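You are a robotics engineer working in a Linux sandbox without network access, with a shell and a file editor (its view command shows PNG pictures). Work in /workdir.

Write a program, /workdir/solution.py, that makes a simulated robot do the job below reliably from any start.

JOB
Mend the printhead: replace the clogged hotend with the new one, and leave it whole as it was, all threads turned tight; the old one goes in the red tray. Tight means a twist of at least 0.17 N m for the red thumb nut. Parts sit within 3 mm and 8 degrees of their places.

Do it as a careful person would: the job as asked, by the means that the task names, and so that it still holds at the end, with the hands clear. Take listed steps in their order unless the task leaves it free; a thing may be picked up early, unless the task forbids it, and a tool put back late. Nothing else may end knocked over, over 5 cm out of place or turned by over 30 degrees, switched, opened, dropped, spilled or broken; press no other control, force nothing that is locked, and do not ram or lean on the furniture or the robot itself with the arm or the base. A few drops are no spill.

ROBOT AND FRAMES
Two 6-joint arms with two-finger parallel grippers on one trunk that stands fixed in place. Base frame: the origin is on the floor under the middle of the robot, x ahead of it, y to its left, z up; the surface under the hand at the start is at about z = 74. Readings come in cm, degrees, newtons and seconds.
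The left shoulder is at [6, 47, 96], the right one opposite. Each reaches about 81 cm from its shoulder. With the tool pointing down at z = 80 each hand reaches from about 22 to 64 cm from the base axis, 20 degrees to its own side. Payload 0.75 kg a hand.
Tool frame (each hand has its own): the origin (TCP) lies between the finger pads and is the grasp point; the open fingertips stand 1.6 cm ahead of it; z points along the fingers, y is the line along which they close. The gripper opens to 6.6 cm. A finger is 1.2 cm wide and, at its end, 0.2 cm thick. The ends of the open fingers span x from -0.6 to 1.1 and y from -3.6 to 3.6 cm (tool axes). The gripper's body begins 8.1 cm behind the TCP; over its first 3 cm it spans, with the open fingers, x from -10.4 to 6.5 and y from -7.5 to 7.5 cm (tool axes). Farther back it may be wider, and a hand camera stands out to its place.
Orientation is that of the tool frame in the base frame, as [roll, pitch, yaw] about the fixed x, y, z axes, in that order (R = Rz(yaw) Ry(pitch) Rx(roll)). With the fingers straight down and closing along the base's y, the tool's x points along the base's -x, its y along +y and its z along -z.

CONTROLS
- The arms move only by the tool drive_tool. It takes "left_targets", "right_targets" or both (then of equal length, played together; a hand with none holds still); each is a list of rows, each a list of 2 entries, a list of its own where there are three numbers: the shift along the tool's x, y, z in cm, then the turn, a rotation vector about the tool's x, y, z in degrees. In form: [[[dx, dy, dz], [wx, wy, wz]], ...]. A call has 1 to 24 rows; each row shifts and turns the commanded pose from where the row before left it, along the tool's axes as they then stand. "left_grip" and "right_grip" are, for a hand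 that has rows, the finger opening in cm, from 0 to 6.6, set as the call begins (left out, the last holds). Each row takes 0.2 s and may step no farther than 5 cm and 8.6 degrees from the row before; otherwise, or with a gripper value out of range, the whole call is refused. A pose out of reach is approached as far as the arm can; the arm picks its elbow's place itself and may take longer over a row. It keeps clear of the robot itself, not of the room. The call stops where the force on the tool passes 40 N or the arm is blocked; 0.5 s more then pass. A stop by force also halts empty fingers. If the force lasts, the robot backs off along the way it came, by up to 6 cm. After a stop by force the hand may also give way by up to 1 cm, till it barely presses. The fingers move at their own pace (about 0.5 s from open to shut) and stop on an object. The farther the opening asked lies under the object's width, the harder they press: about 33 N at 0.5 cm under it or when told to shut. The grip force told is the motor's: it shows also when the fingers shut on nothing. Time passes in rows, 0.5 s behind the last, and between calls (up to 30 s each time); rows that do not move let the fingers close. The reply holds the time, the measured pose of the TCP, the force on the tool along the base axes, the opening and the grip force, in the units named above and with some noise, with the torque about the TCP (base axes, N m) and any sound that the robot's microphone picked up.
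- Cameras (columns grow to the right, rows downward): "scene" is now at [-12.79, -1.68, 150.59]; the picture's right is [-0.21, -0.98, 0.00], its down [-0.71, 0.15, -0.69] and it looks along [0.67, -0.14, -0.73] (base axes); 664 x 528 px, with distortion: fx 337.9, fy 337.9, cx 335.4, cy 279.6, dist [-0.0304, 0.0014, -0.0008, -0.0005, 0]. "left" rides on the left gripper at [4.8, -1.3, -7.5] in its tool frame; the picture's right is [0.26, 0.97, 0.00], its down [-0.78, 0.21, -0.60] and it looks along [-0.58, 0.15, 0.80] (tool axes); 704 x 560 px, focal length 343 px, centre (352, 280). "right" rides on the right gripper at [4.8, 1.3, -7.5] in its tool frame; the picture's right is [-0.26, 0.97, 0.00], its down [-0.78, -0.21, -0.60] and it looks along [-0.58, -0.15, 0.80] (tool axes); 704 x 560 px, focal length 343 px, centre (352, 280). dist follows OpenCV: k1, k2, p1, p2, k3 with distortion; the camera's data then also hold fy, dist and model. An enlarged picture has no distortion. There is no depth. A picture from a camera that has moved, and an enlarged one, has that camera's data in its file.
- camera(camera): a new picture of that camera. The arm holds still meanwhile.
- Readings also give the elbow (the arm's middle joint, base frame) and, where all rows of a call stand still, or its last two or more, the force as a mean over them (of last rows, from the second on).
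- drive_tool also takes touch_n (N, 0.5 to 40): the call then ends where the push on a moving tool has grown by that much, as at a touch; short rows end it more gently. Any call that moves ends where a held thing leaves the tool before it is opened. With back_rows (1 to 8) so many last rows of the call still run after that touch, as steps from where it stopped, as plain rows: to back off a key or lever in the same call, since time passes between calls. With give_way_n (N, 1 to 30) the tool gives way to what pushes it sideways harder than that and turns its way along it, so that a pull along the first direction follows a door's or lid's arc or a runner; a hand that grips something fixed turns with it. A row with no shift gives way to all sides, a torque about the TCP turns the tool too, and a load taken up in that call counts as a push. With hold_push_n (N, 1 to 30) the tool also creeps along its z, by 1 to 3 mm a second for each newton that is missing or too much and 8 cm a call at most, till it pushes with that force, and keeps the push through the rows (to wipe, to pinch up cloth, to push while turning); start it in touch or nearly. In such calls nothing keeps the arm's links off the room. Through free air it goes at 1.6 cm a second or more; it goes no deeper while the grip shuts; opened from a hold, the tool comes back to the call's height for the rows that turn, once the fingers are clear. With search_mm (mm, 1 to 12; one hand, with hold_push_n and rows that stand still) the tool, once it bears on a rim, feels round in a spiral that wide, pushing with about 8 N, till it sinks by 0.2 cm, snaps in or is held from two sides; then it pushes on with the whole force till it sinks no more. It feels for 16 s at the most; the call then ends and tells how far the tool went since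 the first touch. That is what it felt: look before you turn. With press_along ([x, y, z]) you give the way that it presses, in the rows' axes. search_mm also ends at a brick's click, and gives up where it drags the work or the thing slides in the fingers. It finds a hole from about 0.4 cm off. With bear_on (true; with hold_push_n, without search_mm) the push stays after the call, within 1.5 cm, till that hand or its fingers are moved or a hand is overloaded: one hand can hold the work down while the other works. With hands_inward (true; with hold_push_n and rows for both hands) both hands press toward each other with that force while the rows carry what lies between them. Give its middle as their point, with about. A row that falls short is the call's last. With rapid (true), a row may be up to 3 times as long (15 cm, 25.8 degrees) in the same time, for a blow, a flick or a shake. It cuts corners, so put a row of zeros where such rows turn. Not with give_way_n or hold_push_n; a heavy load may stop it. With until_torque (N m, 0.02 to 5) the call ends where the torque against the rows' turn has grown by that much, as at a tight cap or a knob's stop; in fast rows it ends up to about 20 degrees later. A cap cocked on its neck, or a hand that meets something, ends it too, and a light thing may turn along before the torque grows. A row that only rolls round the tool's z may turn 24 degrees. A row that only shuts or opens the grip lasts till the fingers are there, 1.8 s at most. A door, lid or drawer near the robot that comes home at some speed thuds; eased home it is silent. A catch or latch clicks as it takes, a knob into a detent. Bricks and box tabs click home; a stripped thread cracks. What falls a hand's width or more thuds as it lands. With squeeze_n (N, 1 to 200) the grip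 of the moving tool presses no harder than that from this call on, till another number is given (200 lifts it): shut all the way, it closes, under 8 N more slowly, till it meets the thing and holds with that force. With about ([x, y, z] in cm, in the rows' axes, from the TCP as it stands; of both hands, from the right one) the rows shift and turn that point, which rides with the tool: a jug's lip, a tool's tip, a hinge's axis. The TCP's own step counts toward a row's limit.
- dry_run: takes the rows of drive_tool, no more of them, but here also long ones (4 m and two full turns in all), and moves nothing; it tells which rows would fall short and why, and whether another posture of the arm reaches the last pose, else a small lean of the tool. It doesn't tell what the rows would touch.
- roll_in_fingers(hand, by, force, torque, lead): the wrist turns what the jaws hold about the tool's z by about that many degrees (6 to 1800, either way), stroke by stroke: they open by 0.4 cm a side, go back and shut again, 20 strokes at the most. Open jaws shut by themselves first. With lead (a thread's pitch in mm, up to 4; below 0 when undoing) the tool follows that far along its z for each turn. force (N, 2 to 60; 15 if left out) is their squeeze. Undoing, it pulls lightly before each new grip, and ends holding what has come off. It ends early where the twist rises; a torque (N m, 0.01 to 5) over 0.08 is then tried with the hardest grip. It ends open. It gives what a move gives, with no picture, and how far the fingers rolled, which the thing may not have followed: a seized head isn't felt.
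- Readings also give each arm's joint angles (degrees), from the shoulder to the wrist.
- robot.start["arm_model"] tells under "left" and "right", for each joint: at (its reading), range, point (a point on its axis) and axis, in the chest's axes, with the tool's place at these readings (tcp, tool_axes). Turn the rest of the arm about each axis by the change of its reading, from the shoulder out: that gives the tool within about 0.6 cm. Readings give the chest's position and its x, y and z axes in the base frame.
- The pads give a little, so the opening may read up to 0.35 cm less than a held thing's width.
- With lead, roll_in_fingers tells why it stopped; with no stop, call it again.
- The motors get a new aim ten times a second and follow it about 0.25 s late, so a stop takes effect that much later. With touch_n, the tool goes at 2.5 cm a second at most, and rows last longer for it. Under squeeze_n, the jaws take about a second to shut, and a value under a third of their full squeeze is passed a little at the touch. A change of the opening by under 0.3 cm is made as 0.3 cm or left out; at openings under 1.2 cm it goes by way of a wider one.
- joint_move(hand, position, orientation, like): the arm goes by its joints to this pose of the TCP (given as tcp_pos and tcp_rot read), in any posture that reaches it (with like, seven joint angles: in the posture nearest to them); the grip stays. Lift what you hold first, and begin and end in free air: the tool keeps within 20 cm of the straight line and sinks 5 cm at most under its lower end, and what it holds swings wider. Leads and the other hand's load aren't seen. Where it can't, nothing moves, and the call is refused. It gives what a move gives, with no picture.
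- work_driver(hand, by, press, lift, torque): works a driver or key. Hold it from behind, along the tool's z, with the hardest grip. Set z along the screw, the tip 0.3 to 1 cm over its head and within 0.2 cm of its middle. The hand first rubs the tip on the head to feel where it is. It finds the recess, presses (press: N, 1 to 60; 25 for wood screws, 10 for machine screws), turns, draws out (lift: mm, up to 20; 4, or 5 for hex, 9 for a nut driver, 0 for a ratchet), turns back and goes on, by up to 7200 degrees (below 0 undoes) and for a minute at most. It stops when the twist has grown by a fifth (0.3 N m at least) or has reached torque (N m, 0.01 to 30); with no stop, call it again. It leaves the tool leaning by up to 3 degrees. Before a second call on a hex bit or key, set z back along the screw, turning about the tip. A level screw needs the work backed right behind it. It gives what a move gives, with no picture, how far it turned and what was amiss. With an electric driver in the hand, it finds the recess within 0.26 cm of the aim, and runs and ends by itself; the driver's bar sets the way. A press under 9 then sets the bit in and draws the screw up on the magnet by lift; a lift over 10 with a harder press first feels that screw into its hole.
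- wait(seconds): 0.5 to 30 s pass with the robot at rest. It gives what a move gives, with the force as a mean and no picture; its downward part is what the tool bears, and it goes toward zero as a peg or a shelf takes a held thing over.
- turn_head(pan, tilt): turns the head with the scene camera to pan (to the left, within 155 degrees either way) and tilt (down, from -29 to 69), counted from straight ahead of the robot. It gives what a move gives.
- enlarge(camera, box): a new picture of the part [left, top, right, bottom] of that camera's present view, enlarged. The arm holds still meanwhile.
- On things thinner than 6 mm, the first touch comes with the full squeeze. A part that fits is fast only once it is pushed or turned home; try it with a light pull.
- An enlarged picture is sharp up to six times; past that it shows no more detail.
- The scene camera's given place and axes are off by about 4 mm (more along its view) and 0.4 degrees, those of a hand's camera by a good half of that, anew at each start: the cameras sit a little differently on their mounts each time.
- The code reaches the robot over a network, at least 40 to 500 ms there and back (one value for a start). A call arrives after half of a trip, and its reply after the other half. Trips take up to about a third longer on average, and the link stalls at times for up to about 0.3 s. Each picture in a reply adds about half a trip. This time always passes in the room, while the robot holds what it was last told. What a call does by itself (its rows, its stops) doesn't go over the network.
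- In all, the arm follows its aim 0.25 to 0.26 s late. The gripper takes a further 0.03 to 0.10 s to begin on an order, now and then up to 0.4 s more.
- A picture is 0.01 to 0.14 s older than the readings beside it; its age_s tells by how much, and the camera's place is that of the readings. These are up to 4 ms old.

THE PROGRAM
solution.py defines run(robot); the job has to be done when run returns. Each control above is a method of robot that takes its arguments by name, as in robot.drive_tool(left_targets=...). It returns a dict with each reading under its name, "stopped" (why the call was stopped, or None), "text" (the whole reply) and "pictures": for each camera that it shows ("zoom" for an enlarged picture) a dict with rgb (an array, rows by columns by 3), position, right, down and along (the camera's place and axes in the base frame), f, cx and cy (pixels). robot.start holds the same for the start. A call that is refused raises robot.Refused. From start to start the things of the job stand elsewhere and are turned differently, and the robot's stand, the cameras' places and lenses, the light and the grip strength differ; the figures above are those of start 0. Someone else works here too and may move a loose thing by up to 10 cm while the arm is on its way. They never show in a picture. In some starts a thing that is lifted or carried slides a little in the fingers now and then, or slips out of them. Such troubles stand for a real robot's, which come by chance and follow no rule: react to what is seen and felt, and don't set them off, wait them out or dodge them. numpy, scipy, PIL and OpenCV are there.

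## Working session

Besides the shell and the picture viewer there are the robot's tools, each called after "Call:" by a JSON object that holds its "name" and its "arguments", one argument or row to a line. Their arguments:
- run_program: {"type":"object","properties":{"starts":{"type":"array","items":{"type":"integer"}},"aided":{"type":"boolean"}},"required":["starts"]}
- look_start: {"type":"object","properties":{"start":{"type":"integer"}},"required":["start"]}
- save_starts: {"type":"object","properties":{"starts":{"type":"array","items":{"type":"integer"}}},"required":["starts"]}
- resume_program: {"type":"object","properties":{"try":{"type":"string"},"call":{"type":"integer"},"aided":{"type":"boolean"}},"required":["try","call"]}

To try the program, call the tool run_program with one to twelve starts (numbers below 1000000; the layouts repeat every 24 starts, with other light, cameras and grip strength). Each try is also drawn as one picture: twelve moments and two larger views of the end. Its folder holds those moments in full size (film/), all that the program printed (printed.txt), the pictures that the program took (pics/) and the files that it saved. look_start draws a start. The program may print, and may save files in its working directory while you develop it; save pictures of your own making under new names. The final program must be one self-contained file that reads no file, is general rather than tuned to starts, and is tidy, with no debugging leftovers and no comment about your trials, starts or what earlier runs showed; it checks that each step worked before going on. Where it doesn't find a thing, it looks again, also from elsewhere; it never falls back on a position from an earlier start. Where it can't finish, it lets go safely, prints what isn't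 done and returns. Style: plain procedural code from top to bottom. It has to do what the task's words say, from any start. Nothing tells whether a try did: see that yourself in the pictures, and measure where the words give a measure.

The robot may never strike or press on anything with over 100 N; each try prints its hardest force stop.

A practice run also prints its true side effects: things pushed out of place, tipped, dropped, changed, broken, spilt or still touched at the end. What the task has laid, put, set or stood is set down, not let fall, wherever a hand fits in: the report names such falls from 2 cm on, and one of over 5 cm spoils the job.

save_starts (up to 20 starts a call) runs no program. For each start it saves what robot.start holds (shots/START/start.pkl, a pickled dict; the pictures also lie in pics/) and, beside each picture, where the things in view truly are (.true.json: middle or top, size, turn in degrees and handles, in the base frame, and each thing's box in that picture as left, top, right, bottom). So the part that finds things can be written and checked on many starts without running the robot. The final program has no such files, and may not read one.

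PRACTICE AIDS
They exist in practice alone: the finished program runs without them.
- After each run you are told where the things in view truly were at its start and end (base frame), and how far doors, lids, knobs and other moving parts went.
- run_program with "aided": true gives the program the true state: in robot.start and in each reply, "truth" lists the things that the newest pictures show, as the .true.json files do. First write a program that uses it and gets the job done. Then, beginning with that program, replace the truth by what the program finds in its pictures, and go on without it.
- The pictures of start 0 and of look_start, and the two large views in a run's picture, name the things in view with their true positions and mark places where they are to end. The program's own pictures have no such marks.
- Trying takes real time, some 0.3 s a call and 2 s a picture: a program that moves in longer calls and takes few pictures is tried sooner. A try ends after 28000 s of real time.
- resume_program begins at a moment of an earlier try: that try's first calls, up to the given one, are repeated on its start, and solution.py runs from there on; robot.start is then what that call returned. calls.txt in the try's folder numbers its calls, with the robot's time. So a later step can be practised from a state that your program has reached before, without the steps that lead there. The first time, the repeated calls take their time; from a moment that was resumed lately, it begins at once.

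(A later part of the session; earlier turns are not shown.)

```bash
cd /workdir && wc -l src/*.py && cat tools/build.sh
```

```text
   78 src/a_geom.py
  126 src/b_models.py
  165 src/c_vision.py
   29 src/d_arm.py
  248 src/e_move.py
  355 src/f_look.py
  300 src/g_carry.py
   87 src/h_drag.py
  171 src/i_nuts.py
   85 src/j_job.py
   59 src/z_debug.py
 1703 total
#!/bin/bash
# build.sh EXPFILE|- [RUN CHECKPOINT]
cd /workdir; E=$1; [ "$E" = - ] && E=/dev/null; cat src/[a-z]_*.py $E > solution.py
if [ -n "$2" ]; then python3 -c "
import base64,zlib,pickle,glob
f=glob.glob('runs/$2*/ck_$3.pkl')[0]; b=open(f,'rb').read(); print(f,'call',pickle.loads(b)[0])
open('solution.py','a').write('\nSAVED=%r\n'%base64.b64encode(zlib.compress(b)))"; fi
python3 -m py_compile solution.py; python3 -m pyflakes solution.py 2>/dev/null | head
```

```bash
cd /workdir && cat src/a_geom.py src/b_models.py
```

```text
"""Swap the clogged hotend of a printhead for the new one.

Lengths are in cm, angles in degrees; poses are 4 x 4 matrices.  The arms' readings are too rough for
this job, so every part is measured in the hand camera by fitting a small solid model to its edges.
"""
import cv2
import numpy as np
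from scipy.spatial import ConvexHull
from scipy.spatial.transform import Rotation

TABLE_Z = 74.0


class Mishap(Exception):
    """Something went wrong that is worth another try."""


class GiveUp(Exception):
    """A step cannot be done."""


# ---------------------------------------------------------------- poses

def shift(x=0.0, y=0.0, z=0.0):
    T = np.eye(4)
    T[:3, 3] = x, y, z
    return T


def turn(x=0.0, y=0.0, z=0.0):
    T = np.eye(4)
    T[:3, :3] = cv2.Rodrigues(np.radians([float(x), float(y), float(z)]))[0]
    return T


def inv(T):
    return np.linalg.inv(T)


def apply(T, points):
    return np.asarray(points, float) @ T[:3, :3].T + T[:3, 3]


def norm(v):
    return float(np.linalg.norm(v))


def heading(v):
    return np.degrees(np.arctan2(v[..., 1], v[..., 0]))


def wrap(angle):
    return (angle + 180) % 360 - 180


def tilt(T):
    """How far a pose's z leans from the z of the frame that it is given in."""
    return np.degrees(np.arccos(np.clip(T[..., 2, 2], -1, 1)))


def moved_to(T, position):
    T = T.copy()
    T[:3, 3] = position
    return T


def nudge(T, step):
    return T @ shift(*step[:3]) @ turn(*step[3:])


def gap_between(A, B):
    """The step that nudges pose A onto pose B."""
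    D = inv(A) @ B
    return np.r_[D[:3, 3], Rotation.from_matrix(D[:3, :3]).as_rotvec(degrees=True)]


STRAIGHT_DOWN = turn(y=180)


# ---------------------------------------------------------------- solid models

def solid(points, paint):
    """A convex solid: its planes, and its edges with the two planes that meet in each."""
    points = np.asarray(points, float)
    hull = ConvexHull(points)
    eq = hull.equations
    edges = [np.r_[points[np.delete(corners, k)].ravel(), eq[i], eq[j]]
             for i, (corners, others) in enumerate(zip(hull.simplices, hull.neighbors))
             for k, j in enumerate(others) if j > i and eq[i, :3] @ eq[j, :3] < 0.9999]
    middle = (points.min(0) + points.max(0)) / 2
    return {"paint": paint, "planes": np.unique(eq.round(5), axis=0), "edges": np.array(edges), "points": points,
            "middle": middle, "radius": np.linalg.norm(points - middle, axis=1).max()}


def corners_of(xs, ys, zs):
    return np.array([(x, y, z) for x in xs for y in ys for z in zs], float)


def box(xs, ys, zs, paint):
    return solid(corners_of(xs, ys, zs), paint)


def post(x, y, zs, radius, paint, sides=24):
    """A cylinder along z."""
    r = radius * 2 / (1 + np.cos(np.pi / sides))
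    return solid([(x + r * np.cos(t), y + r * np.sin(t), z)
                  for t in np.arange(sides) * 2 * np.pi / sides for z in zs], paint)


def roller(ys, radius, paint, sides=24):
    """A cylinder round the y axis."""
    return solid(post(0, 0, ys, radius, paint, sides)["points"][:, [0, 2, 1]], paint)


def points_of(model):
    return np.concatenate([part["points"] for part in model])


def finger_model(gap):
    """Both fingers in the tool's frame; only their ends are exact."""
    end = np.r_[corners_of((0.87, -0.14), (0.04, 0.14), [1.72]), corners_of((1.48, -1.44), (0.39, 2.3), [-2])]
    root = [(x, y, z) for x, z in ((1.6, -1.9), (-1.55, -1.9), (2.9, -3.9), (3.2, -6.5), (-3, -6.5)) for y in (0.3, 3.2)]
    return [solid([(x, side * (gap / 2 + y), z) for x, y, z in points], paint)
            for side in (-1, 1) for points, paint in ((end, "finger"), (root, "unsure"))]


def gripper_points(gap):
    """Points all over the open fingers and the front of the gripper's body."""
    ends = [np.linspace(tip, top, 9) for tip, top in zip(corners_of((-0.2, 0.35, 0.9), (0, 0.15), [1.72]),
                                                         corners_of((-1.5, 0, 1.5), (0.4, 2.3), [-2]))]
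    finger = np.concatenate(ends + [corners_of((-2, 0, 2), (0.4, 3), (-3, -4.5, -6))]) + [0, gap / 2, 0]
    return np.r_[finger, finger * [1, -1, 1], corners_of(np.linspace(-10.4, 6.5, 11), np.linspace(-7.5, 7.5, 10), [-8.1])]


def touches(model, points, margin):
    return any(((points @ part["planes"][:, :3].T + part["planes"][:, 3]).max(1) < margin).any() for part in model)


def holds(pinch, width, spins, rolls=(0,), depth=0.57, price=0, most_lean=180):
    """Tool poses in a part's frame that pinch it at a point, leaning by all sorts of angles."""
    leans = {s * a for a in (0, 8, 16, 24, 32, *range(42, 181, 10)) for s in (-1, 1) if a <= most_lean}
    return [{"pose": shift(*pinch) @ turn(y=roll) @ turn(z=spin) @ STRAIGHT_DOWN @ turn(y=lean) @ shift(z=depth - 1.72),
             "width": width, "price": price} for roll in rolls for spin in spins for lean in sorted(leans)]


def hotend_holds(roll):
    """Holds for a hotend that is rolled by some angle; only shallow ones can lean far to its side."""
    return (holds((0, 0, 0), 2.1, (-90, 90), np.array([0, -9, 9, -18, 18]) - roll, most_lean=52)
            + holds((0, 0, 0), 2.1, (-90, 90), np.array([-30, 30]) - roll, 0.25, 4, most_lean=32))


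def lying_on(*sides):
    """Turns that bring each of some directions in a part's frame downward."""
    return [turn(*Rotation.align_vectors([[0, 0, -1]], [side])[0].as_rotvec(degrees=True)) for side in sides]


# The printhead's frame lies on the table under its middle, with x along its two studs and the nozzle toward -y.
STUDS = [(-3.1, 1.35), (3.1, 1.35)]
HEAD = {
    "model": [box((-6.5, 6.5), (-5.8, 5.8), (0, 1.24), "base"),
              box((-4.38, 4.38), (-4.43, 5.54), (1.24, 1.75), "purple"),
              box((-0.78, 0.78), (-3.31, -2.42), (1.75, 2.56), "red"),
              box((-1.7, 1.7), (2.15, 5.5), (1.75, 4.3), "unsure"),
              box((-2.6, 2.6), (1.15, 1.55), (1.75, 4.0), "unsure")]
    + [post(x, y, (1.88, 1.9), 0.257, "dot", 16) for x in (-3.695, 3.695) for y in (-3.747, 4.85)]
    + [post(x, y, (1.75, 4.65), 0.77, "purple") for x, y in STUDS]
    + [post(x, y, (4.65, 6.11), 0.29, "plain", 16) for x, y in STUDS],
    "paint": "purple", "size": 6.0, "within": 0.035, "rests": [turn()]}
TRAY = {
    "model": [box((-7, 7), (-5.5, 5.5), (0, 0.4), "red")]
    + [box((6.4 * s, 7 * s), (-5.5, 5.5), (0.4, 2.5), "red") for s in (-1, 1)]
    + [box((-6.4, 6.4), (4.9 * s, 5.5 * s), (0.4, 2.5), "red") for s in (-1, 1)],
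    "paint": "red", "size": 8.0, "within": 0.1, "rests": [turn()]}
NUT = {
    "model": [post(0, 0, (0.166, 1.15), 1.135, "red"), post(0, 0, (-1.15, 0.166), 0.7, "yellow"),
              post(0, 0, (1.14, 1.153), 0.328, "hole", 16)],
    "paint": "red", "size": 1.6, "within": 0.085, "rests": [turn(), turn(x=72), turn(x=90), turn(x=180)],
    "holds": holds((0, 0, 0.67), 2.25, range(0, 360, 30))}
COVER = {
    "model": [box((-3.1, 3.1), (1.69, 3.31), (0.27, 0.97), "yellow"),
              box((-1.73, 1.73), (-1.59, 1.7), (0.225, 1.13), "yellow"),
              box((-1.485, 1.485), (-1.485, 1.485), (1.13, 1.93), "plain"), post(0, 0, (2.02, 2.04), 0.43, "dot")]
    + [post(3.1 * s, 2.5, (0.27, 0.97), 1.0, "yellow") for s in (-1, 1)]
    + [box((1.35 * s, 1.74 * s), (-0.87, 1.565), (-2.55, 0.225), "yellow") for s in (-1, 1)]
    + [post(x, y, (2.08, 2.1), 0.2, "dot", 12) for x in (-1.2, 1.2) for y in (-1.2, 1.2)],
    "paint": "yellow", "size": 4.5, "within": 0.035,
    "rests": [turn(x=angle) for angle in (0, -55, -92, -152, 180, 89, 76)]
    + lying_on((0.84, -0.53, -0.1), (-0.84, -0.53, -0.1), (0.77, 0, -0.64), (-0.77, 0, -0.64))}
COVER["holds"] = [hold for hold in holds((0, 0, 0), 3.47, (-90, 90)) + holds((0, 0, 1.95), 3.0, (0, 180), price=5)
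                  + [hold for x in (-3.1, 3.1) for hold in holds((x, 2.5, 0.62), 0.7, (-90, 90), [90], price=8)]
                  if not touches(COVER["model"], apply(hold["pose"], gripper_points(hold["width"] + 1)), 0.2)]
HOTEND = {
    "model": [roller((-0.97, 1.645), 1.09, "blue"), roller((1.645, 2.05), 0.8, "blue"), roller((2.05, 2.65), 0.6, "blue"),
              roller((2.65, 3.05), 0.8, "blue"), box((-0.98, 0.98), (-2.44, -1.32), (-0.8, 0.8), "plain"),
              roller((-3.04, -2.44), 0.42, "unsure", 8), roller((-1.32, -0.97), 0.5, "unsure", 8)],
    "paint": "blue", "size": 3.2, "within": 0.04, "rests": [turn(y=roll) for roll in (0, 17, -17, 30, -30, 90)],
    "holds": hotend_holds(0)}
NUTS = ["first nut", "second nut"]
KINDS = {"printhead": HEAD, "tray": TRAY, "cover": COVER, "old hotend": HOTEND, "new hotend": HOTEND,
         NUTS[0]: NUT, NUTS[1]: NUT}
HOMES = {"cover": shift(0, -1.15, 4.4), "old hotend": shift(0, -1.0, 3.4), "new hotend": shift(0, -1.0, 3.4),
         NUTS[0]: shift(*STUDS[0], 6.55), NUTS[1]: shift(*STUDS[1], 6.55)}
THREAD_LENGTH, THREAD_PITCH = 0.6, 0.1
```

```bash
cd /workdir && cat src/g_carry.py
```

```text
# ---------------------------------------------------------------- choosing holds and places

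GENTLE, HARDEST = 22, 200
GRIPPER_CORNERS = gripper_points(3.2)[ConvexHull(gripper_points(3.2)).vertices]


def strain(hand, poses, most_lean=58, slack=0):
    """How awkward each of some tool poses is; infinite where the arm cannot work so."""
    lean = 180 - tilt(poses)
    lowest = (poses[:, 2, :3] @ GRIPPER_CORNERS.T).min(1) + poses[:, 2, 3] - TABLE_Z
    costs = np.where((lean < most_lean + 3 * slack) & (lowest > -0.12 - 0.1 * slack), (lean / 12) ** 2 + (lowest < 0.1), np.inf)
    able = np.isfinite(costs)
    if able.any():
        _, shoulder, elbow, roll, pitch, spin = (joints_for(hand, poses[able]) - offsets(hand)).T
        fine = ((shoulder < 66 + slack) & (elbow > 42 - 2 * slack) & (elbow < 150) & (abs(roll) < 100)
                & (abs(pitch - 68) < 52 + slack) & (abs(spin) < 168 + 2 * slack))
        costs[able] += np.where(fine, np.maximum(52 - elbow, 0) / 10 + (spin / 150) ** 2, np.inf)
    return costs


def hits(T, width, *but, margin=0.2):
    """Whether the gripper, opened for some width, would meet anything at pose T."""
    points = apply(T, gripper_points(width + 1))
    return any(touches(KINDS[name]["model"], apply(inv(place_of(name)), points), margin) for name in standing(*but))


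def table_places(name, rests=(np.eye(4),)):
    """Poses at which a part can be laid on the table, and what speaks against each."""
    free, spots = room(name)[::10, ::10], GRID[::10, ::10, :2]
    need = max(KINDS[name]["size"] + 1.6, 4.3)
    reach = np.min([np.linalg.norm(spots - shoulder[:2], axis=2) for shoulder in SHOULDER.values()], axis=0)
    costs = (np.linalg.norm(spots - place_of(name)[:2, 3], axis=2) / 10 + np.maximum(need + 1 - free, 0) * 1.5
             + np.maximum(world["edge"] + 12 - spots[..., 0], 0) * 0.3)
    usable = (free > need - 1) & (reach < 61) & (reach > 28)
    if not usable.any():
        raise GiveUp(f"there is no room for the {name}")
    best = np.argsort(costs[usable])[:70]
    lying = np.array([resting(name, turn(z=yaw) @ rest, 0, 0) for rest in rests for yaw in range(0, 360, 30)])
    return np.concatenate([shift(*spot) @ lying for spot in spots[usable][best]]), np.repeat(costs[usable][best], len(lying))


def tray_places(name):
    """Poses at which the old hotend lies well inside the tray."""
    poses = [resting(name, turn(z=yaw) @ turn(y=roll), x, y, 0.4)
             for x in (-2.5, 0, 2.5) for y in (-1.2, 0, 1.2) for yaw in range(0, 360, 15) for roll in (0, 90, 180, 270)]
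    poses = np.array([T for T in poses if (np.abs(apply(T, points_of(HOTEND["model"]))[:, :2]) < [5.2, 3.7]).all()])
    return place_of("tray") @ poses, np.linalg.norm(poses[:, :2, 3], axis=1) / 5


def home_places(name):
    """Poses at which a part is in its place on the printhead."""
    turns = ([turn(z=yaw) for yaw in range(0, 360, 30)] if name in NUTS
             else [turn()] if name == "cover" else [turn(), turn(y=180)])
    return head_pose() @ HOMES[name] @ np.array(turns), np.zeros(len(turns))


def best_hold(name, goals, costs, most_lean=58):
    """The hand and hold that suit a part both where it lies and at one of its goals, or None."""
    here, choices, options = place_of(name), KINDS[name]["holds"], []
    if KINDS[name] is HOTEND:
        choices = choices + hotend_holds(gap_between(level(here), here)[4])
    lowered = shift(z=TABLE_Z - body_of(name)[:, 2].min()) if things[name]["on"] == "table" else np.eye(4)
    for hand in SIDE:
        first = strain(hand, lowered @ here @ np.array([hold["pose"] for hold in choices]))
        for k in np.flatnonzero(np.isfinite(first)):
            total = first[k] + choices[k]["price"] + costs + strain(hand, goals @ choices[k]["pose"], most_lean)
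            options.append((total.min(), hand, k, total.argmin()))
    for cost, hand, k, j in sorted(options):
        pose, width = choices[k]["pose"], choices[k]["width"]
        if cost < np.inf and not hits(here @ pose, width, margin=0.12) and not hits(goals[j] @ pose, width, name):
            log("hold", name, hand, width, cost, "lean", 180 - tilt(here @ pose), 180 - tilt(goals[j] @ pose), goals[j][:3, 3], "tilt", tilt(here), tilt(goals[j]))  # dbg
            return hand, choices[k]
    return None


def onward_costs(name, stops, goals, costs, most_lean):
    """What it costs to take a part from each of some stops to one of its goals."""
    best = np.full(len(stops), np.inf)
    goals, costs = goals[np.isfinite(costs)], costs[np.isfinite(costs)]
    for hand in SIDE:
        for hold in KINDS[name]["holds"]:
            last = (costs + strain(hand, goals @ hold["pose"], most_lean)).min(initial=np.inf)
            if last < np.inf:
                best = np.minimum(best, last + hold["price"] + strain(hand, stops @ hold["pose"]))
    return best


def plan(name, places, most_lean):
    """The hand and hold for a part, and where to lay it down on the way if no hold suits both ends."""
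    goals, costs = places(name)
    choice = best_hold(name, goals, costs, most_lean)
    if choice:
        return *choice, None
    stops, prices = table_places(name, KINDS[name]["rests"])
    for hop in range(3):
        goals, costs = stops, prices + onward_costs(name, stops, goals, costs, 58 if hop else most_lean)
        choice = best_hold(name, goals, costs)
        if choice:
            return *choice, (goals, costs)
    lose(name)
    raise Mishap(f"no hand can take the {name} to its place")


def best_goal(hand, name, goals, costs):
    """The goal that suits the way in which a hand holds a part; at the end of the arm's reach it leans a little."""
    way = goals[np.argmin(costs), :2, 3] - SHOULDER[hand][:2]
    for lean in (0, 3, 6):
        leaned = goals.copy()
        leaned[:, :3, :3] = turn(*np.array([way[1], -way[0]]) * lean / norm(way))[:3, :3] @ goals[:, :3, :3]
        tools = leaned @ inv(things[name]["pose"])
        total = costs + np.minimum(strain(hand, tools), strain(hand, tools, slack=3) + 3)
        total += np.abs(joints_for(hand, tools) - world[hand]["read"])[:, 5] / 150
        for j in np.argsort(total)[:min(np.isfinite(total).sum(), 100)]:
            if not hits(tools[j], world[hand]["width"], margin=-0.1):
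                return leaned[j]
    raise Mishap(f"the {name} cannot be put in place as it is held")


# ---------------------------------------------------------------- carrying

def with_printhead(name):
    return ("printhead", name) if things[name]["on"] == "printhead" and name != "printhead" else (name,)


def rise(hand, by, speed=1.0):
    move(hand, leaned_in(hand, shift(z=by) @ tool(hand)), speed=speed)


def check_grip(hand, name):
    if abs(world[hand]["gap"] - world[hand]["width"]) > 0.45:
        raise Mishap(f"the fingers missed the {name}")


def hover(hand, name, hold):
    """Look at a thing from behind a hold; tells whether it lies as was thought."""
    use(hand)
    planned = place_of(name)
    travel(hand, planned @ hold["pose"] @ shift(z=-6))
    see(hand, *with_printhead(name))
    step = gap_between(planned, place_of(name))
    return norm(step[:3]) < 1 and norm(step[3:]) < 7


def take_hold(hand, name, hold):
    """Bring the open fingers round a thing and close them."""
    world[hand]["width"] = hold["width"]
    move(hand, place_of(name) @ hold["pose"] @ shift(z=-3), grip=hold["width"] + 1)
    see(hand, *with_printhead(name))
    settle(hand, place_of(name) @ hold["pose"] @ shift(z=-2.2), within=0.2)
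    settle(hand, place_of(name) @ hold["pose"], within=0.08, tries=4, speed=0.7)
    grip(hand, 0, squeeze_n=HARDEST if KINDS[name] is HOTEND else GENTLE)
    check_grip(hand, name)


def pick_up(hand, name, hold):
    take_hold(hand, name, hold)
    note(name, place_of(name), hand)
    start = tool(hand)
    move(hand, shift(z=1.0) @ start, speed=0.5, free=False)
    move(hand, shift(z=3.2) @ start, speed=0.7)
    see(hand, name)


def release(hand):
    """Open the fingers and draw them back."""
    grip(hand, min(max(world[hand]["width"] + 1, world[hand]["gap"]), 6.6))
    move(hand, leaned_in(hand, tool(hand) @ shift(z=-3.5)), speed=1.0)


def let_go(hand, name, on):
    note(name, place_of(name), on)
    release(hand)


def set_down(hand, name, goals, costs):
    """Lay a held part on the table or in the tray."""
    goal = best_goal(hand, name, goals, costs)
    travel(hand, shift(z=3.2) @ goal @ inv(things[name]["pose"]))
    held = things[name]["pose"]
    seen = measure(look(hand, body_of(name), 0.9), name)
    if norm(gap_between(held, things[name]["pose"])[3:]) > 8:
        goal = best_goal(hand, name, goals, costs)
        travel(hand, shift(z=3.2) @ goal @ inv(things[name]["pose"]))
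    target = goal @ inv(things[name]["pose"])
    move(hand, shift(z=1.4) @ target, speed=1.0, free=seen)
    for height in (0.3, -0.4):
        move(hand, shift(z=height) @ target, speed=0.45, free=False)
        if tool(hand)[2, 3] > target[2, 3] + height + 0.45:
            break
    log("set down at", (tool(hand) - target)[:3, 3])  # dbg
    if seen and tool(hand)[2, 3] > target[2, 3] + 1.2:
        cv2.circle(world["clutter"].view(np.uint8), cells_of(goal[:3, 3])[::-1].tolist(), int(5 / CELL), 1, -1)
        raise Mishap(f"something lies under the {name}")
    let_go(hand, name, "table")
    see(hand, name)


def fetch(name, places, most_lean=58):
    """Pick a part up with a hold that suits one of its places; returns the hand."""
    make_sure_of(name)
    for _ in range(10):
        hand, hold, stop = plan(name, places, most_lean)
        if hover(hand, name, hold):
            pick_up(hand, name, hold)
            if stop is None:
                return hand
            set_down(hand, name, *stop)
    raise Mishap(f"the {name} could not be taken the right way")


def miss_of(name):
    """The step from a part's place on the printhead to where it is, without turns that make no difference."""
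    step = min((gap_between(goal, place_of(name)) for goal in home_places(name)[0]), key=lambda step: norm(step[3:]))
    off = apply(inv(head_pose() @ HOMES[name]), place_of(name)[:3, 3])
    return np.r_[off, step[3:5], 0 if name in NUTS else step[5]]


def seated(name):
    miss = miss_of(name)
    return name in standing() and norm(miss[:3]) < 0.24 and norm(miss[3:]) < 6.5


def line_up(hand, name, target_for, height):
    """Hold a part at some height over its place, and correct by sight till it is right above it."""
    for _ in range(3):
        settle(hand, shift(z=height) @ target_for(), speed=1.0)
        see(hand, "printhead", name)
        if off_by(hand, shift(z=height) @ target_for()) < 0.1:
            break


def lower_onto(hand, target):
    """Go down to a pose in short steps that press only lightly where they are held up, and steer toward it meanwhile."""
    lead, held_up = np.zeros(2), 0
    while held_up < 6:
        height = tool(hand)[2, 3] - target[2, 3]
        feel = 0.12 * (held_up > 1) * (-1) ** held_up * head_pose()[:2, 1]
        move(hand, shift(*lead + feel, max(height - 0.5, -0.4)) @ target, speed=0.3, free=False)
        if height < 0.25:
            break
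        lead = np.clip(lead + 0.5 * ((target - tool(hand))[:2, 3] + feel), -0.3, 0.3)
        held_up += tool(hand)[2, 3] - target[2, 3] > height - 0.15


def mount(name):
    """Put the new hotend or the cover in its place."""
    make_sure_of("printhead")
    make_sure_of(name)
    if seated(name):
        return
    hand = fetch(name, home_places)

    def target():
        return best_goal(hand, name, *home_places(name)) @ inv(things[name]["pose"])

    travel(hand, shift(z=5.5) @ target())
    see(hand, "printhead", name)
    checkpoint("over " + name)  # dbg
    for _ in range(4):
        line_up(hand, name, target, 2.0 if name == "cover" else 1.6)
        lower_onto(hand, target())
        see(hand, "printhead", name)
        if norm(miss_of(name)[:3]) < 0.3:
            break
        move(hand, shift(z=2.0) @ tool(hand), speed=0.5, free=False)
    else:
        raise Mishap(f"the {name} does not go into its place")
    let_go(hand, name, "printhead")
    see(hand, "printhead", name)
    if not seated(name):
        raise Mishap(f"the {name} does not sit right")


def lay_aside(name):
    """Take a part off the printhead and stand it on the table."""
    make_sure_of(name)
    if things[name]["on"] != "table":
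        set_down(fetch(name, table_places), name, *table_places(name))


def in_tray(name):
    return (np.abs(apply(inv(place_of("tray")), body_of(name))) < [6.7, 5.2, 3.4]).all()


def scrap(name):
    """Lay the old hotend in the tray."""
    for thing in ("tray", name):
        if things[thing]["lost"]:
            find(thing)
    if in_tray(name):
        return
    make_sure_of("tray")
    hand = fetch(name, tray_places)
    travel(hand, shift(z=4.2) @ best_goal(hand, name, *tray_places(name)) @ inv(things[name]["pose"]))
    see(hand, "tray", name)
    set_down(hand, name, *tray_places(name))
    if not in_tray(name):
        raise Mishap(f"the {name} is not inside the tray")
```

```bash
cd /workdir && cat src/d_arm.py src/e_move.py
```

```text
# ---------------------------------------------------------------- the arms' geometry

SIDE = {"left": 1, "right": -1}
SHOULDER = {hand: np.array([6.0, 47.0 * side, 96.0]) for hand, side in SIDE.items()}
ELBOW_OFFSET, UPPER_ARM, FOREARM, HAND = 5.955, 30.0, 30.0, 19.97
MOUNT = {"left": shift(4.83, -1.255, -7.5) @ turn(-31.17, -23.98, 72.45),
         "right": shift(4.83, 1.255, -7.5) @ turn(-25.70, -33.36, 100.81)}


def forward(hand, q):
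    s = -SIDE[hand]
    return (shift(*SHOULDER[hand]) @ turn(z=s * q[0]) @ turn(y=q[1]) @ shift(ELBOW_OFFSET, 0, UPPER_ARM) @ turn(y=q[2])
            @ shift(z=FOREARM) @ turn(z=s * q[3]) @ turn(y=q[4]) @ turn(z=s * q[5]) @ shift(z=HAND))


def joints_for(hand, T):
    """The six joint angles for a tool pose, or a stack of them, with the arm stretched where it is out of reach."""
    s = -SIDE[hand]
    wrist = T[..., :3, 3] - HAND * T[..., :3, 2] - SHOULDER[hand]
    upper, skew = np.hypot(ELBOW_OFFSET, UPPER_ARM), np.degrees(np.arctan2(ELBOW_OFFSET, UPPER_ARM))
    bend = np.arccos(np.clip(((wrist ** 2).sum(-1) - upper ** 2 - FOREARM ** 2) / (2 * upper * FOREARM), -1, 1))
    shoulder = np.degrees(np.arctan2(np.hypot(wrist[..., 0], wrist[..., 1]), wrist[..., 2])
                          - np.arctan2(FOREARM * np.sin(bend), upper + FOREARM * np.cos(bend))) - skew
    waist, elbow = heading(wrist), np.degrees(bend) + skew
    forearm = Rotation.from_euler("ZY", np.stack([waist, shoulder + elbow], -1), degrees=True)
    roll, pitch, spin = (forearm.inv() * Rotation.from_matrix(T[..., :3, :3])).as_euler("ZYZ", degrees=True).T
    return np.stack([s * waist, shoulder, elbow, s * roll, pitch, s * spin], -1)


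# ---------------------------------------------------------------- moving

PLAY = np.array([0.06, 0.75, 0.2, 0.1, 0.15, 0.2])
LEAST_STEP = np.array([0.03, 0.08, 0.08, 0.08, 0.08, 0.2])
HEAD_DOUBT = np.square([1.5, 1.5, 6])
world = {}
things = {}


def begin(robot):
    """The guess holds both arms' joint offsets and then the printhead's x, y and yaw; the doubt is its covariance."""
    world.update(robot=robot, guess=np.zeros(15), dragged=np.eye(4),
                 doubt=np.diag(np.r_[np.square([1.5, 1.5, 1.5, 3, 3, 3] * 2), HEAD_DOUBT]))
    for hand in SIDE:
        world[hand] = {"mount": MOUNT[hand], "lens": robot.start["pictures"][hand], "width": 0.0,
                       "aim": joints_for(hand, tool_reading(robot.start, hand)), "sag": np.zeros(6), "play": PLAY.copy(),
                       "spread": np.array([np.diag([1.0, (0.05 + 0.4 * play) ** 2]) for play in PLAY])}
    take_readings(robot.start)
    for name in KINDS:
        things[name] = {"on": "printhead", "pose": HOMES.get(name, np.eye(4)), "lost": False, "rough": False}
    for name in ("tray", "new hotend"):
        things[name]["on"] = "table"
    for name in ("printhead", "tray", "new hotend"):
        things[name].update(pose=np.eye(4), lost=True)


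def tool_reading(reply, hand):
    T = shift(*reply[hand + "_tcp_pos"])
    by_joints = forward(hand, np.delete(reply[hand + "_joint angles"], 2))
    told = Rotation.from_euler("xyz", reply[hand + "_tcp_rot"], degrees=True).as_matrix()
    T[:3, :3] = Rotation.from_matrix([told, by_joints[:3, :3]]).mean().as_matrix()
    return T


def take_readings(reply):
    for hand in SIDE:
        world[hand].update(read=joints_for(hand, tool_reading(reply, hand)), gap=reply[hand + "_finger_gap"],
                           twist=reply[hand + "_torque"][2])
    return reply


def offsets(hand, guess=None):
    guess = world["guess"] if guess is None else guess
    return guess[:6] if hand == "left" else guess[6:12]


def tool(hand):
    """Where the tool truly is."""
    return forward(hand, world[hand]["read"] + offsets(hand))


def head_pose(guess=None):
    x, y, yaw = (world["guess"] if guess is None else guess)[12:]
    return shift(x, y, TABLE_Z) @ turn(z=yaw)


def frame_of(holder):
    return np.eye(4) if holder == "table" else head_pose() if holder == "printhead" else tool(holder)


def place_of(name):
    return frame_of(things[name]["on"]) @ things[name]["pose"]


def level(T):
    """The pose that a hotend at pose T would have if it were not rolled about its axis."""
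    return T @ turn(y=np.degrees(np.arctan2(T[2, 0], T[2, 2])))


def note(name, T, on):
    """Remember where a part is, and whether the table, the printhead or a hand carries it."""
    if on not in SIDE and name in NUTS:
        T = shift(*T[:3, 3]) @ (turn() if tilt(T) < 10 else turn(z=heading(T[:3, 2]) + 90) @ turn(x=tilt(T)))
    if on not in SIDE and KINDS[name] is HOTEND and T[2, 2] < 0:
        T = T @ turn(y=180)
    if name == "tray":
        T = shift(*T[:2, 3], TABLE_Z) @ turn(z=heading(T[:3, 0]))
    things[name].update(on=on, pose=inv(frame_of(on)) @ T, lost=False)


def held_by(hand):
    return next((name for name in things if things[name]["on"] == hand), None)


def lose(name):
    if name != "printhead":
        note(name, place_of(name), "table")
    things[name]["lost"] = True


def send(hand, aims, wait=False, **options):
    """Drive the motors' aim through a list of joint angles, if asked to after the fingers have moved."""
    arm = world[hand]
    steps = [arm["aim"]] * (1 + wait)
    for q in aims:
        step = gap_between(forward(hand, steps[-1]), forward(hand, q))
        pieces = 1 if (q[:5] == steps[-1][:5]).all() else int(max(norm(step[:3]) / 4.6, norm(step[3:]) / 8.2)) + 1
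        steps += list(np.linspace(steps[-1], q, pieces + 1)[1:])
    rows = [gap_between(forward(hand, p), forward(hand, q)).reshape(2, 3).tolist() for p, q in zip(steps, steps[1:])]
    if "grip" in options:
        options[hand + "_grip"] = float(options.pop("grip"))
    for first in range(0, len(rows), 24):
        reply = take_readings(world["robot"].drive_tool(**{hand + "_targets": rows[first:first + 24]}, **options))
        debug_reply(hand, reply, len(rows), options)  # dbg
        if reply["stopped"]:
            arm["aim"] = arm["read"] - (0 if "measured" in reply["text"] else arm["sag"])
            arm["spread"][:, 0, 0] += 0.3
            break
        arm["aim"] = steps[min(first + 24, len(rows))]
    name = held_by(hand)
    if name and arm["gap"] < max(arm["width"] - 0.7, 0.25):
        lose(name)
        raise Mishap(f"the {name} slipped out of the fingers")
    if reply["stopped"] and "until_torque" not in options:
        raise Mishap(f"the {hand} arm was stopped: {reply['stopped']}")


def ease_off(hand):
    send(hand, [world[hand]["read"] - world[hand]["sag"]])


def line(hand, target, speed):
    """Joint angles (as they read) along the straight way to a pose."""
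    start = tool(hand)
    q0, q1 = world[hand]["read"] + offsets(hand), joints_for(hand, target)
    n = int(np.ceil(max(norm(target[:3, 3] - start[:3, 3]) / speed, np.abs(q1 - q0).max() / 7.0, 1e-3)))
    while True:
        poses = [start] + [moved_to(forward(hand, q0 + (q1 - q0) * t), start[:3, 3] * (1 - t) + target[:3, 3] * t)
                           for t in np.arange(1, n + 1) / n]
        if max(norm(gap_between(A, B)[3:]) for A, B in zip(poses, poses[1:])) < 7.5:
            return joints_for(hand, np.array(poses[1:])) - offsets(hand)
        n += 1


def learn_from_miss(arm, way, miss, distance):
    """Kalman update of each moved joint's sag and play from how far it missed its goal."""
    arm["spread"][:, 0, 0] += np.square((0.1 + 0.05 * distance) * (0.15 + 0.5 * PLAY))
    arm["spread"][:, 1, 1] += np.square(0.03 * PLAY)
    for j in np.flatnonzero(way):
        slope, spread = np.array([1, -way[j]]), arm["spread"][j]
        gain = spread @ slope / (slope @ spread @ slope + (0.03 + 0.15 * PLAY[j]) ** 2)
        arm["sag"][j] += gain[0] * miss[j]
        arm["play"][j] = np.clip(arm["play"][j] + gain[1] * miss[j], 0, 0.3 + 2 * PLAY[j])
        spread -= np.outer(gain, slope @ spread)


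def move(hand, target, speed=3.0, free=True, **options):
    """Go straight to a pose, leading each joint by its play.  A move through free air must get there."""
    arm = world[hand]
    before, distance = arm["read"].copy(), norm(gap_between(tool(hand), target) * [1, 1, 1, 0.2, 0.2, 0.1])
    path = line(hand, target, speed)
    aims, aim, last, way = [], arm["aim"], before, np.zeros(6)
    for q in path:
        go = np.abs(q - last) > LEAST_STEP
        way = np.where(go, np.sign(q - last), way)
        lead = way * arm["play"] - arm["sag"]
        if not aims and len(path) > 1:
            aims.append(np.where(go, before + lead, aim))
        aim, last = np.where(way != 0, q + lead, aim), np.where(go, q, last)
        aims.append(aim)
    send(hand, aims, **options)
    debug_move(hand, target, way, arm["read"] - path[-1], distance, free)  # dbg
    if free and norm((target - tool(hand))[:3, 3]) > 1.3 + 0.12 * distance:
        ease_off(hand)
        raise Mishap(f"the {hand} hand met something")
    if free:
        learn_from_miss(arm, way, arm["read"] - path[-1], distance)


def off_by(hand, target):
    """How far the tool is from a pose: a miss along the fingers and a turn count for less than one across them."""
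    step = gap_between(tool(hand), target)
    return max(norm(step[:2]), abs(step[2]) * 0.4, norm(step[3:]) * 0.07)


def settle(hand, target, within=0.07, tries=7, **options):
    """Move until the tool rests at a pose."""
    for n in range(tries):
        if off_by(hand, target) < within * (1 + n / tries):
            break
        move(hand, target, **options)


def grip(hand, opening, **options):
    send(hand, [], wait=True, grip=opening, **options)


def spin_to(hand, angle, **options):
    """Roll the tool round its own axis till the wrist reads that angle."""
    aim, by = world[hand]["aim"], angle - world[hand]["read"][5]
    n = int(abs(by) / 23.5) + 1
    send(hand, [aim + np.eye(6)[5] * by * k / n for k in range(1, n + 1)], "grip" in options, **options)


def with_spin(hand, T, angle):
    return forward(hand, np.r_[joints_for(hand, T)[:5], angle + offsets(hand)[5]])


def leaned_in(hand, T, pivot=None):
    """A pose, leaned toward the shoulder as far as is needed to reach it."""
    pivot = T[:3, 3] if pivot is None else pivot
    way = pivot - SHOULDER[hand]
    for angle in range(0, 46, 2):
        leaned = shift(*pivot) @ turn(*np.array([way[1], -way[0]]) * angle / norm(way[:2])) @ shift(*-pivot) @ T
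        if (joints_for(hand, leaned) - offsets(hand))[2] > 33:
            break
    return leaned


def standing(*but):
    """The things whose place is known and that no hand holds."""
    return [name for name in things if not things[name]["lost"] and things[name]["on"] not in SIDE and name not in but
            and not (things[name]["on"] == "printhead" and things["printhead"]["lost"])]


def body_of(name):
    return apply(place_of(name), points_of(KINDS[name]["model"]))


def travel(hand, target):
    """Go to a pose up, across and down, high enough to clear what stands on the way; empty fingers open wide."""
    start, fingers = tool(hand), {} if held_by(hand) else {"grip": 6.6}
    if norm((target - start)[:2, 3]) > 1 or norm(gap_between(start, target)[3:]) > 10:
        way = np.linspace(start[:2, 3], target[:2, 3], 30)
        tops = [body[:, 2].max() for body in map(body_of, standing())
                if np.linalg.norm(body[::3, None, :2] - way, axis=2).min() < 7.5]
        hanging = max(2.0, start[2, 3] - body_of(held_by(hand))[:, 2].min()) if held_by(hand) else 2.0
        clear = max(tops + [TABLE_Z + 3.5]) + hanging + 1.5
        if start[2, 3] < clear - 0.5:
            move(hand, leaned_in(hand, moved_to(start, [*start[:2, 3], clear])), speed=2)
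        if target[2, 3] < clear - 0.5:
            move(hand, leaned_in(hand, moved_to(target, [*target[:2, 3], clear])), **fingers)
    move(hand, leaned_in(hand, target), **fingers)


def park(hand):
    """Bring a hand out of the other's way and out of the head camera's view."""
    target = shift(28, 42 * SIDE[hand], 102) @ STRAIGHT_DOWN
    if norm((target - tool(hand))[:3, 3]) > 6:
        if tool(hand)[2, 3] < TABLE_Z + 14:
            move(hand, leaned_in(hand, moved_to(tool(hand), [*tool(hand)[:2, 3], TABLE_Z + 15])), speed=2)
        move(hand, target, speed=4.5)


def use(hand):
    park("left" if hand == "right" else "right")
```

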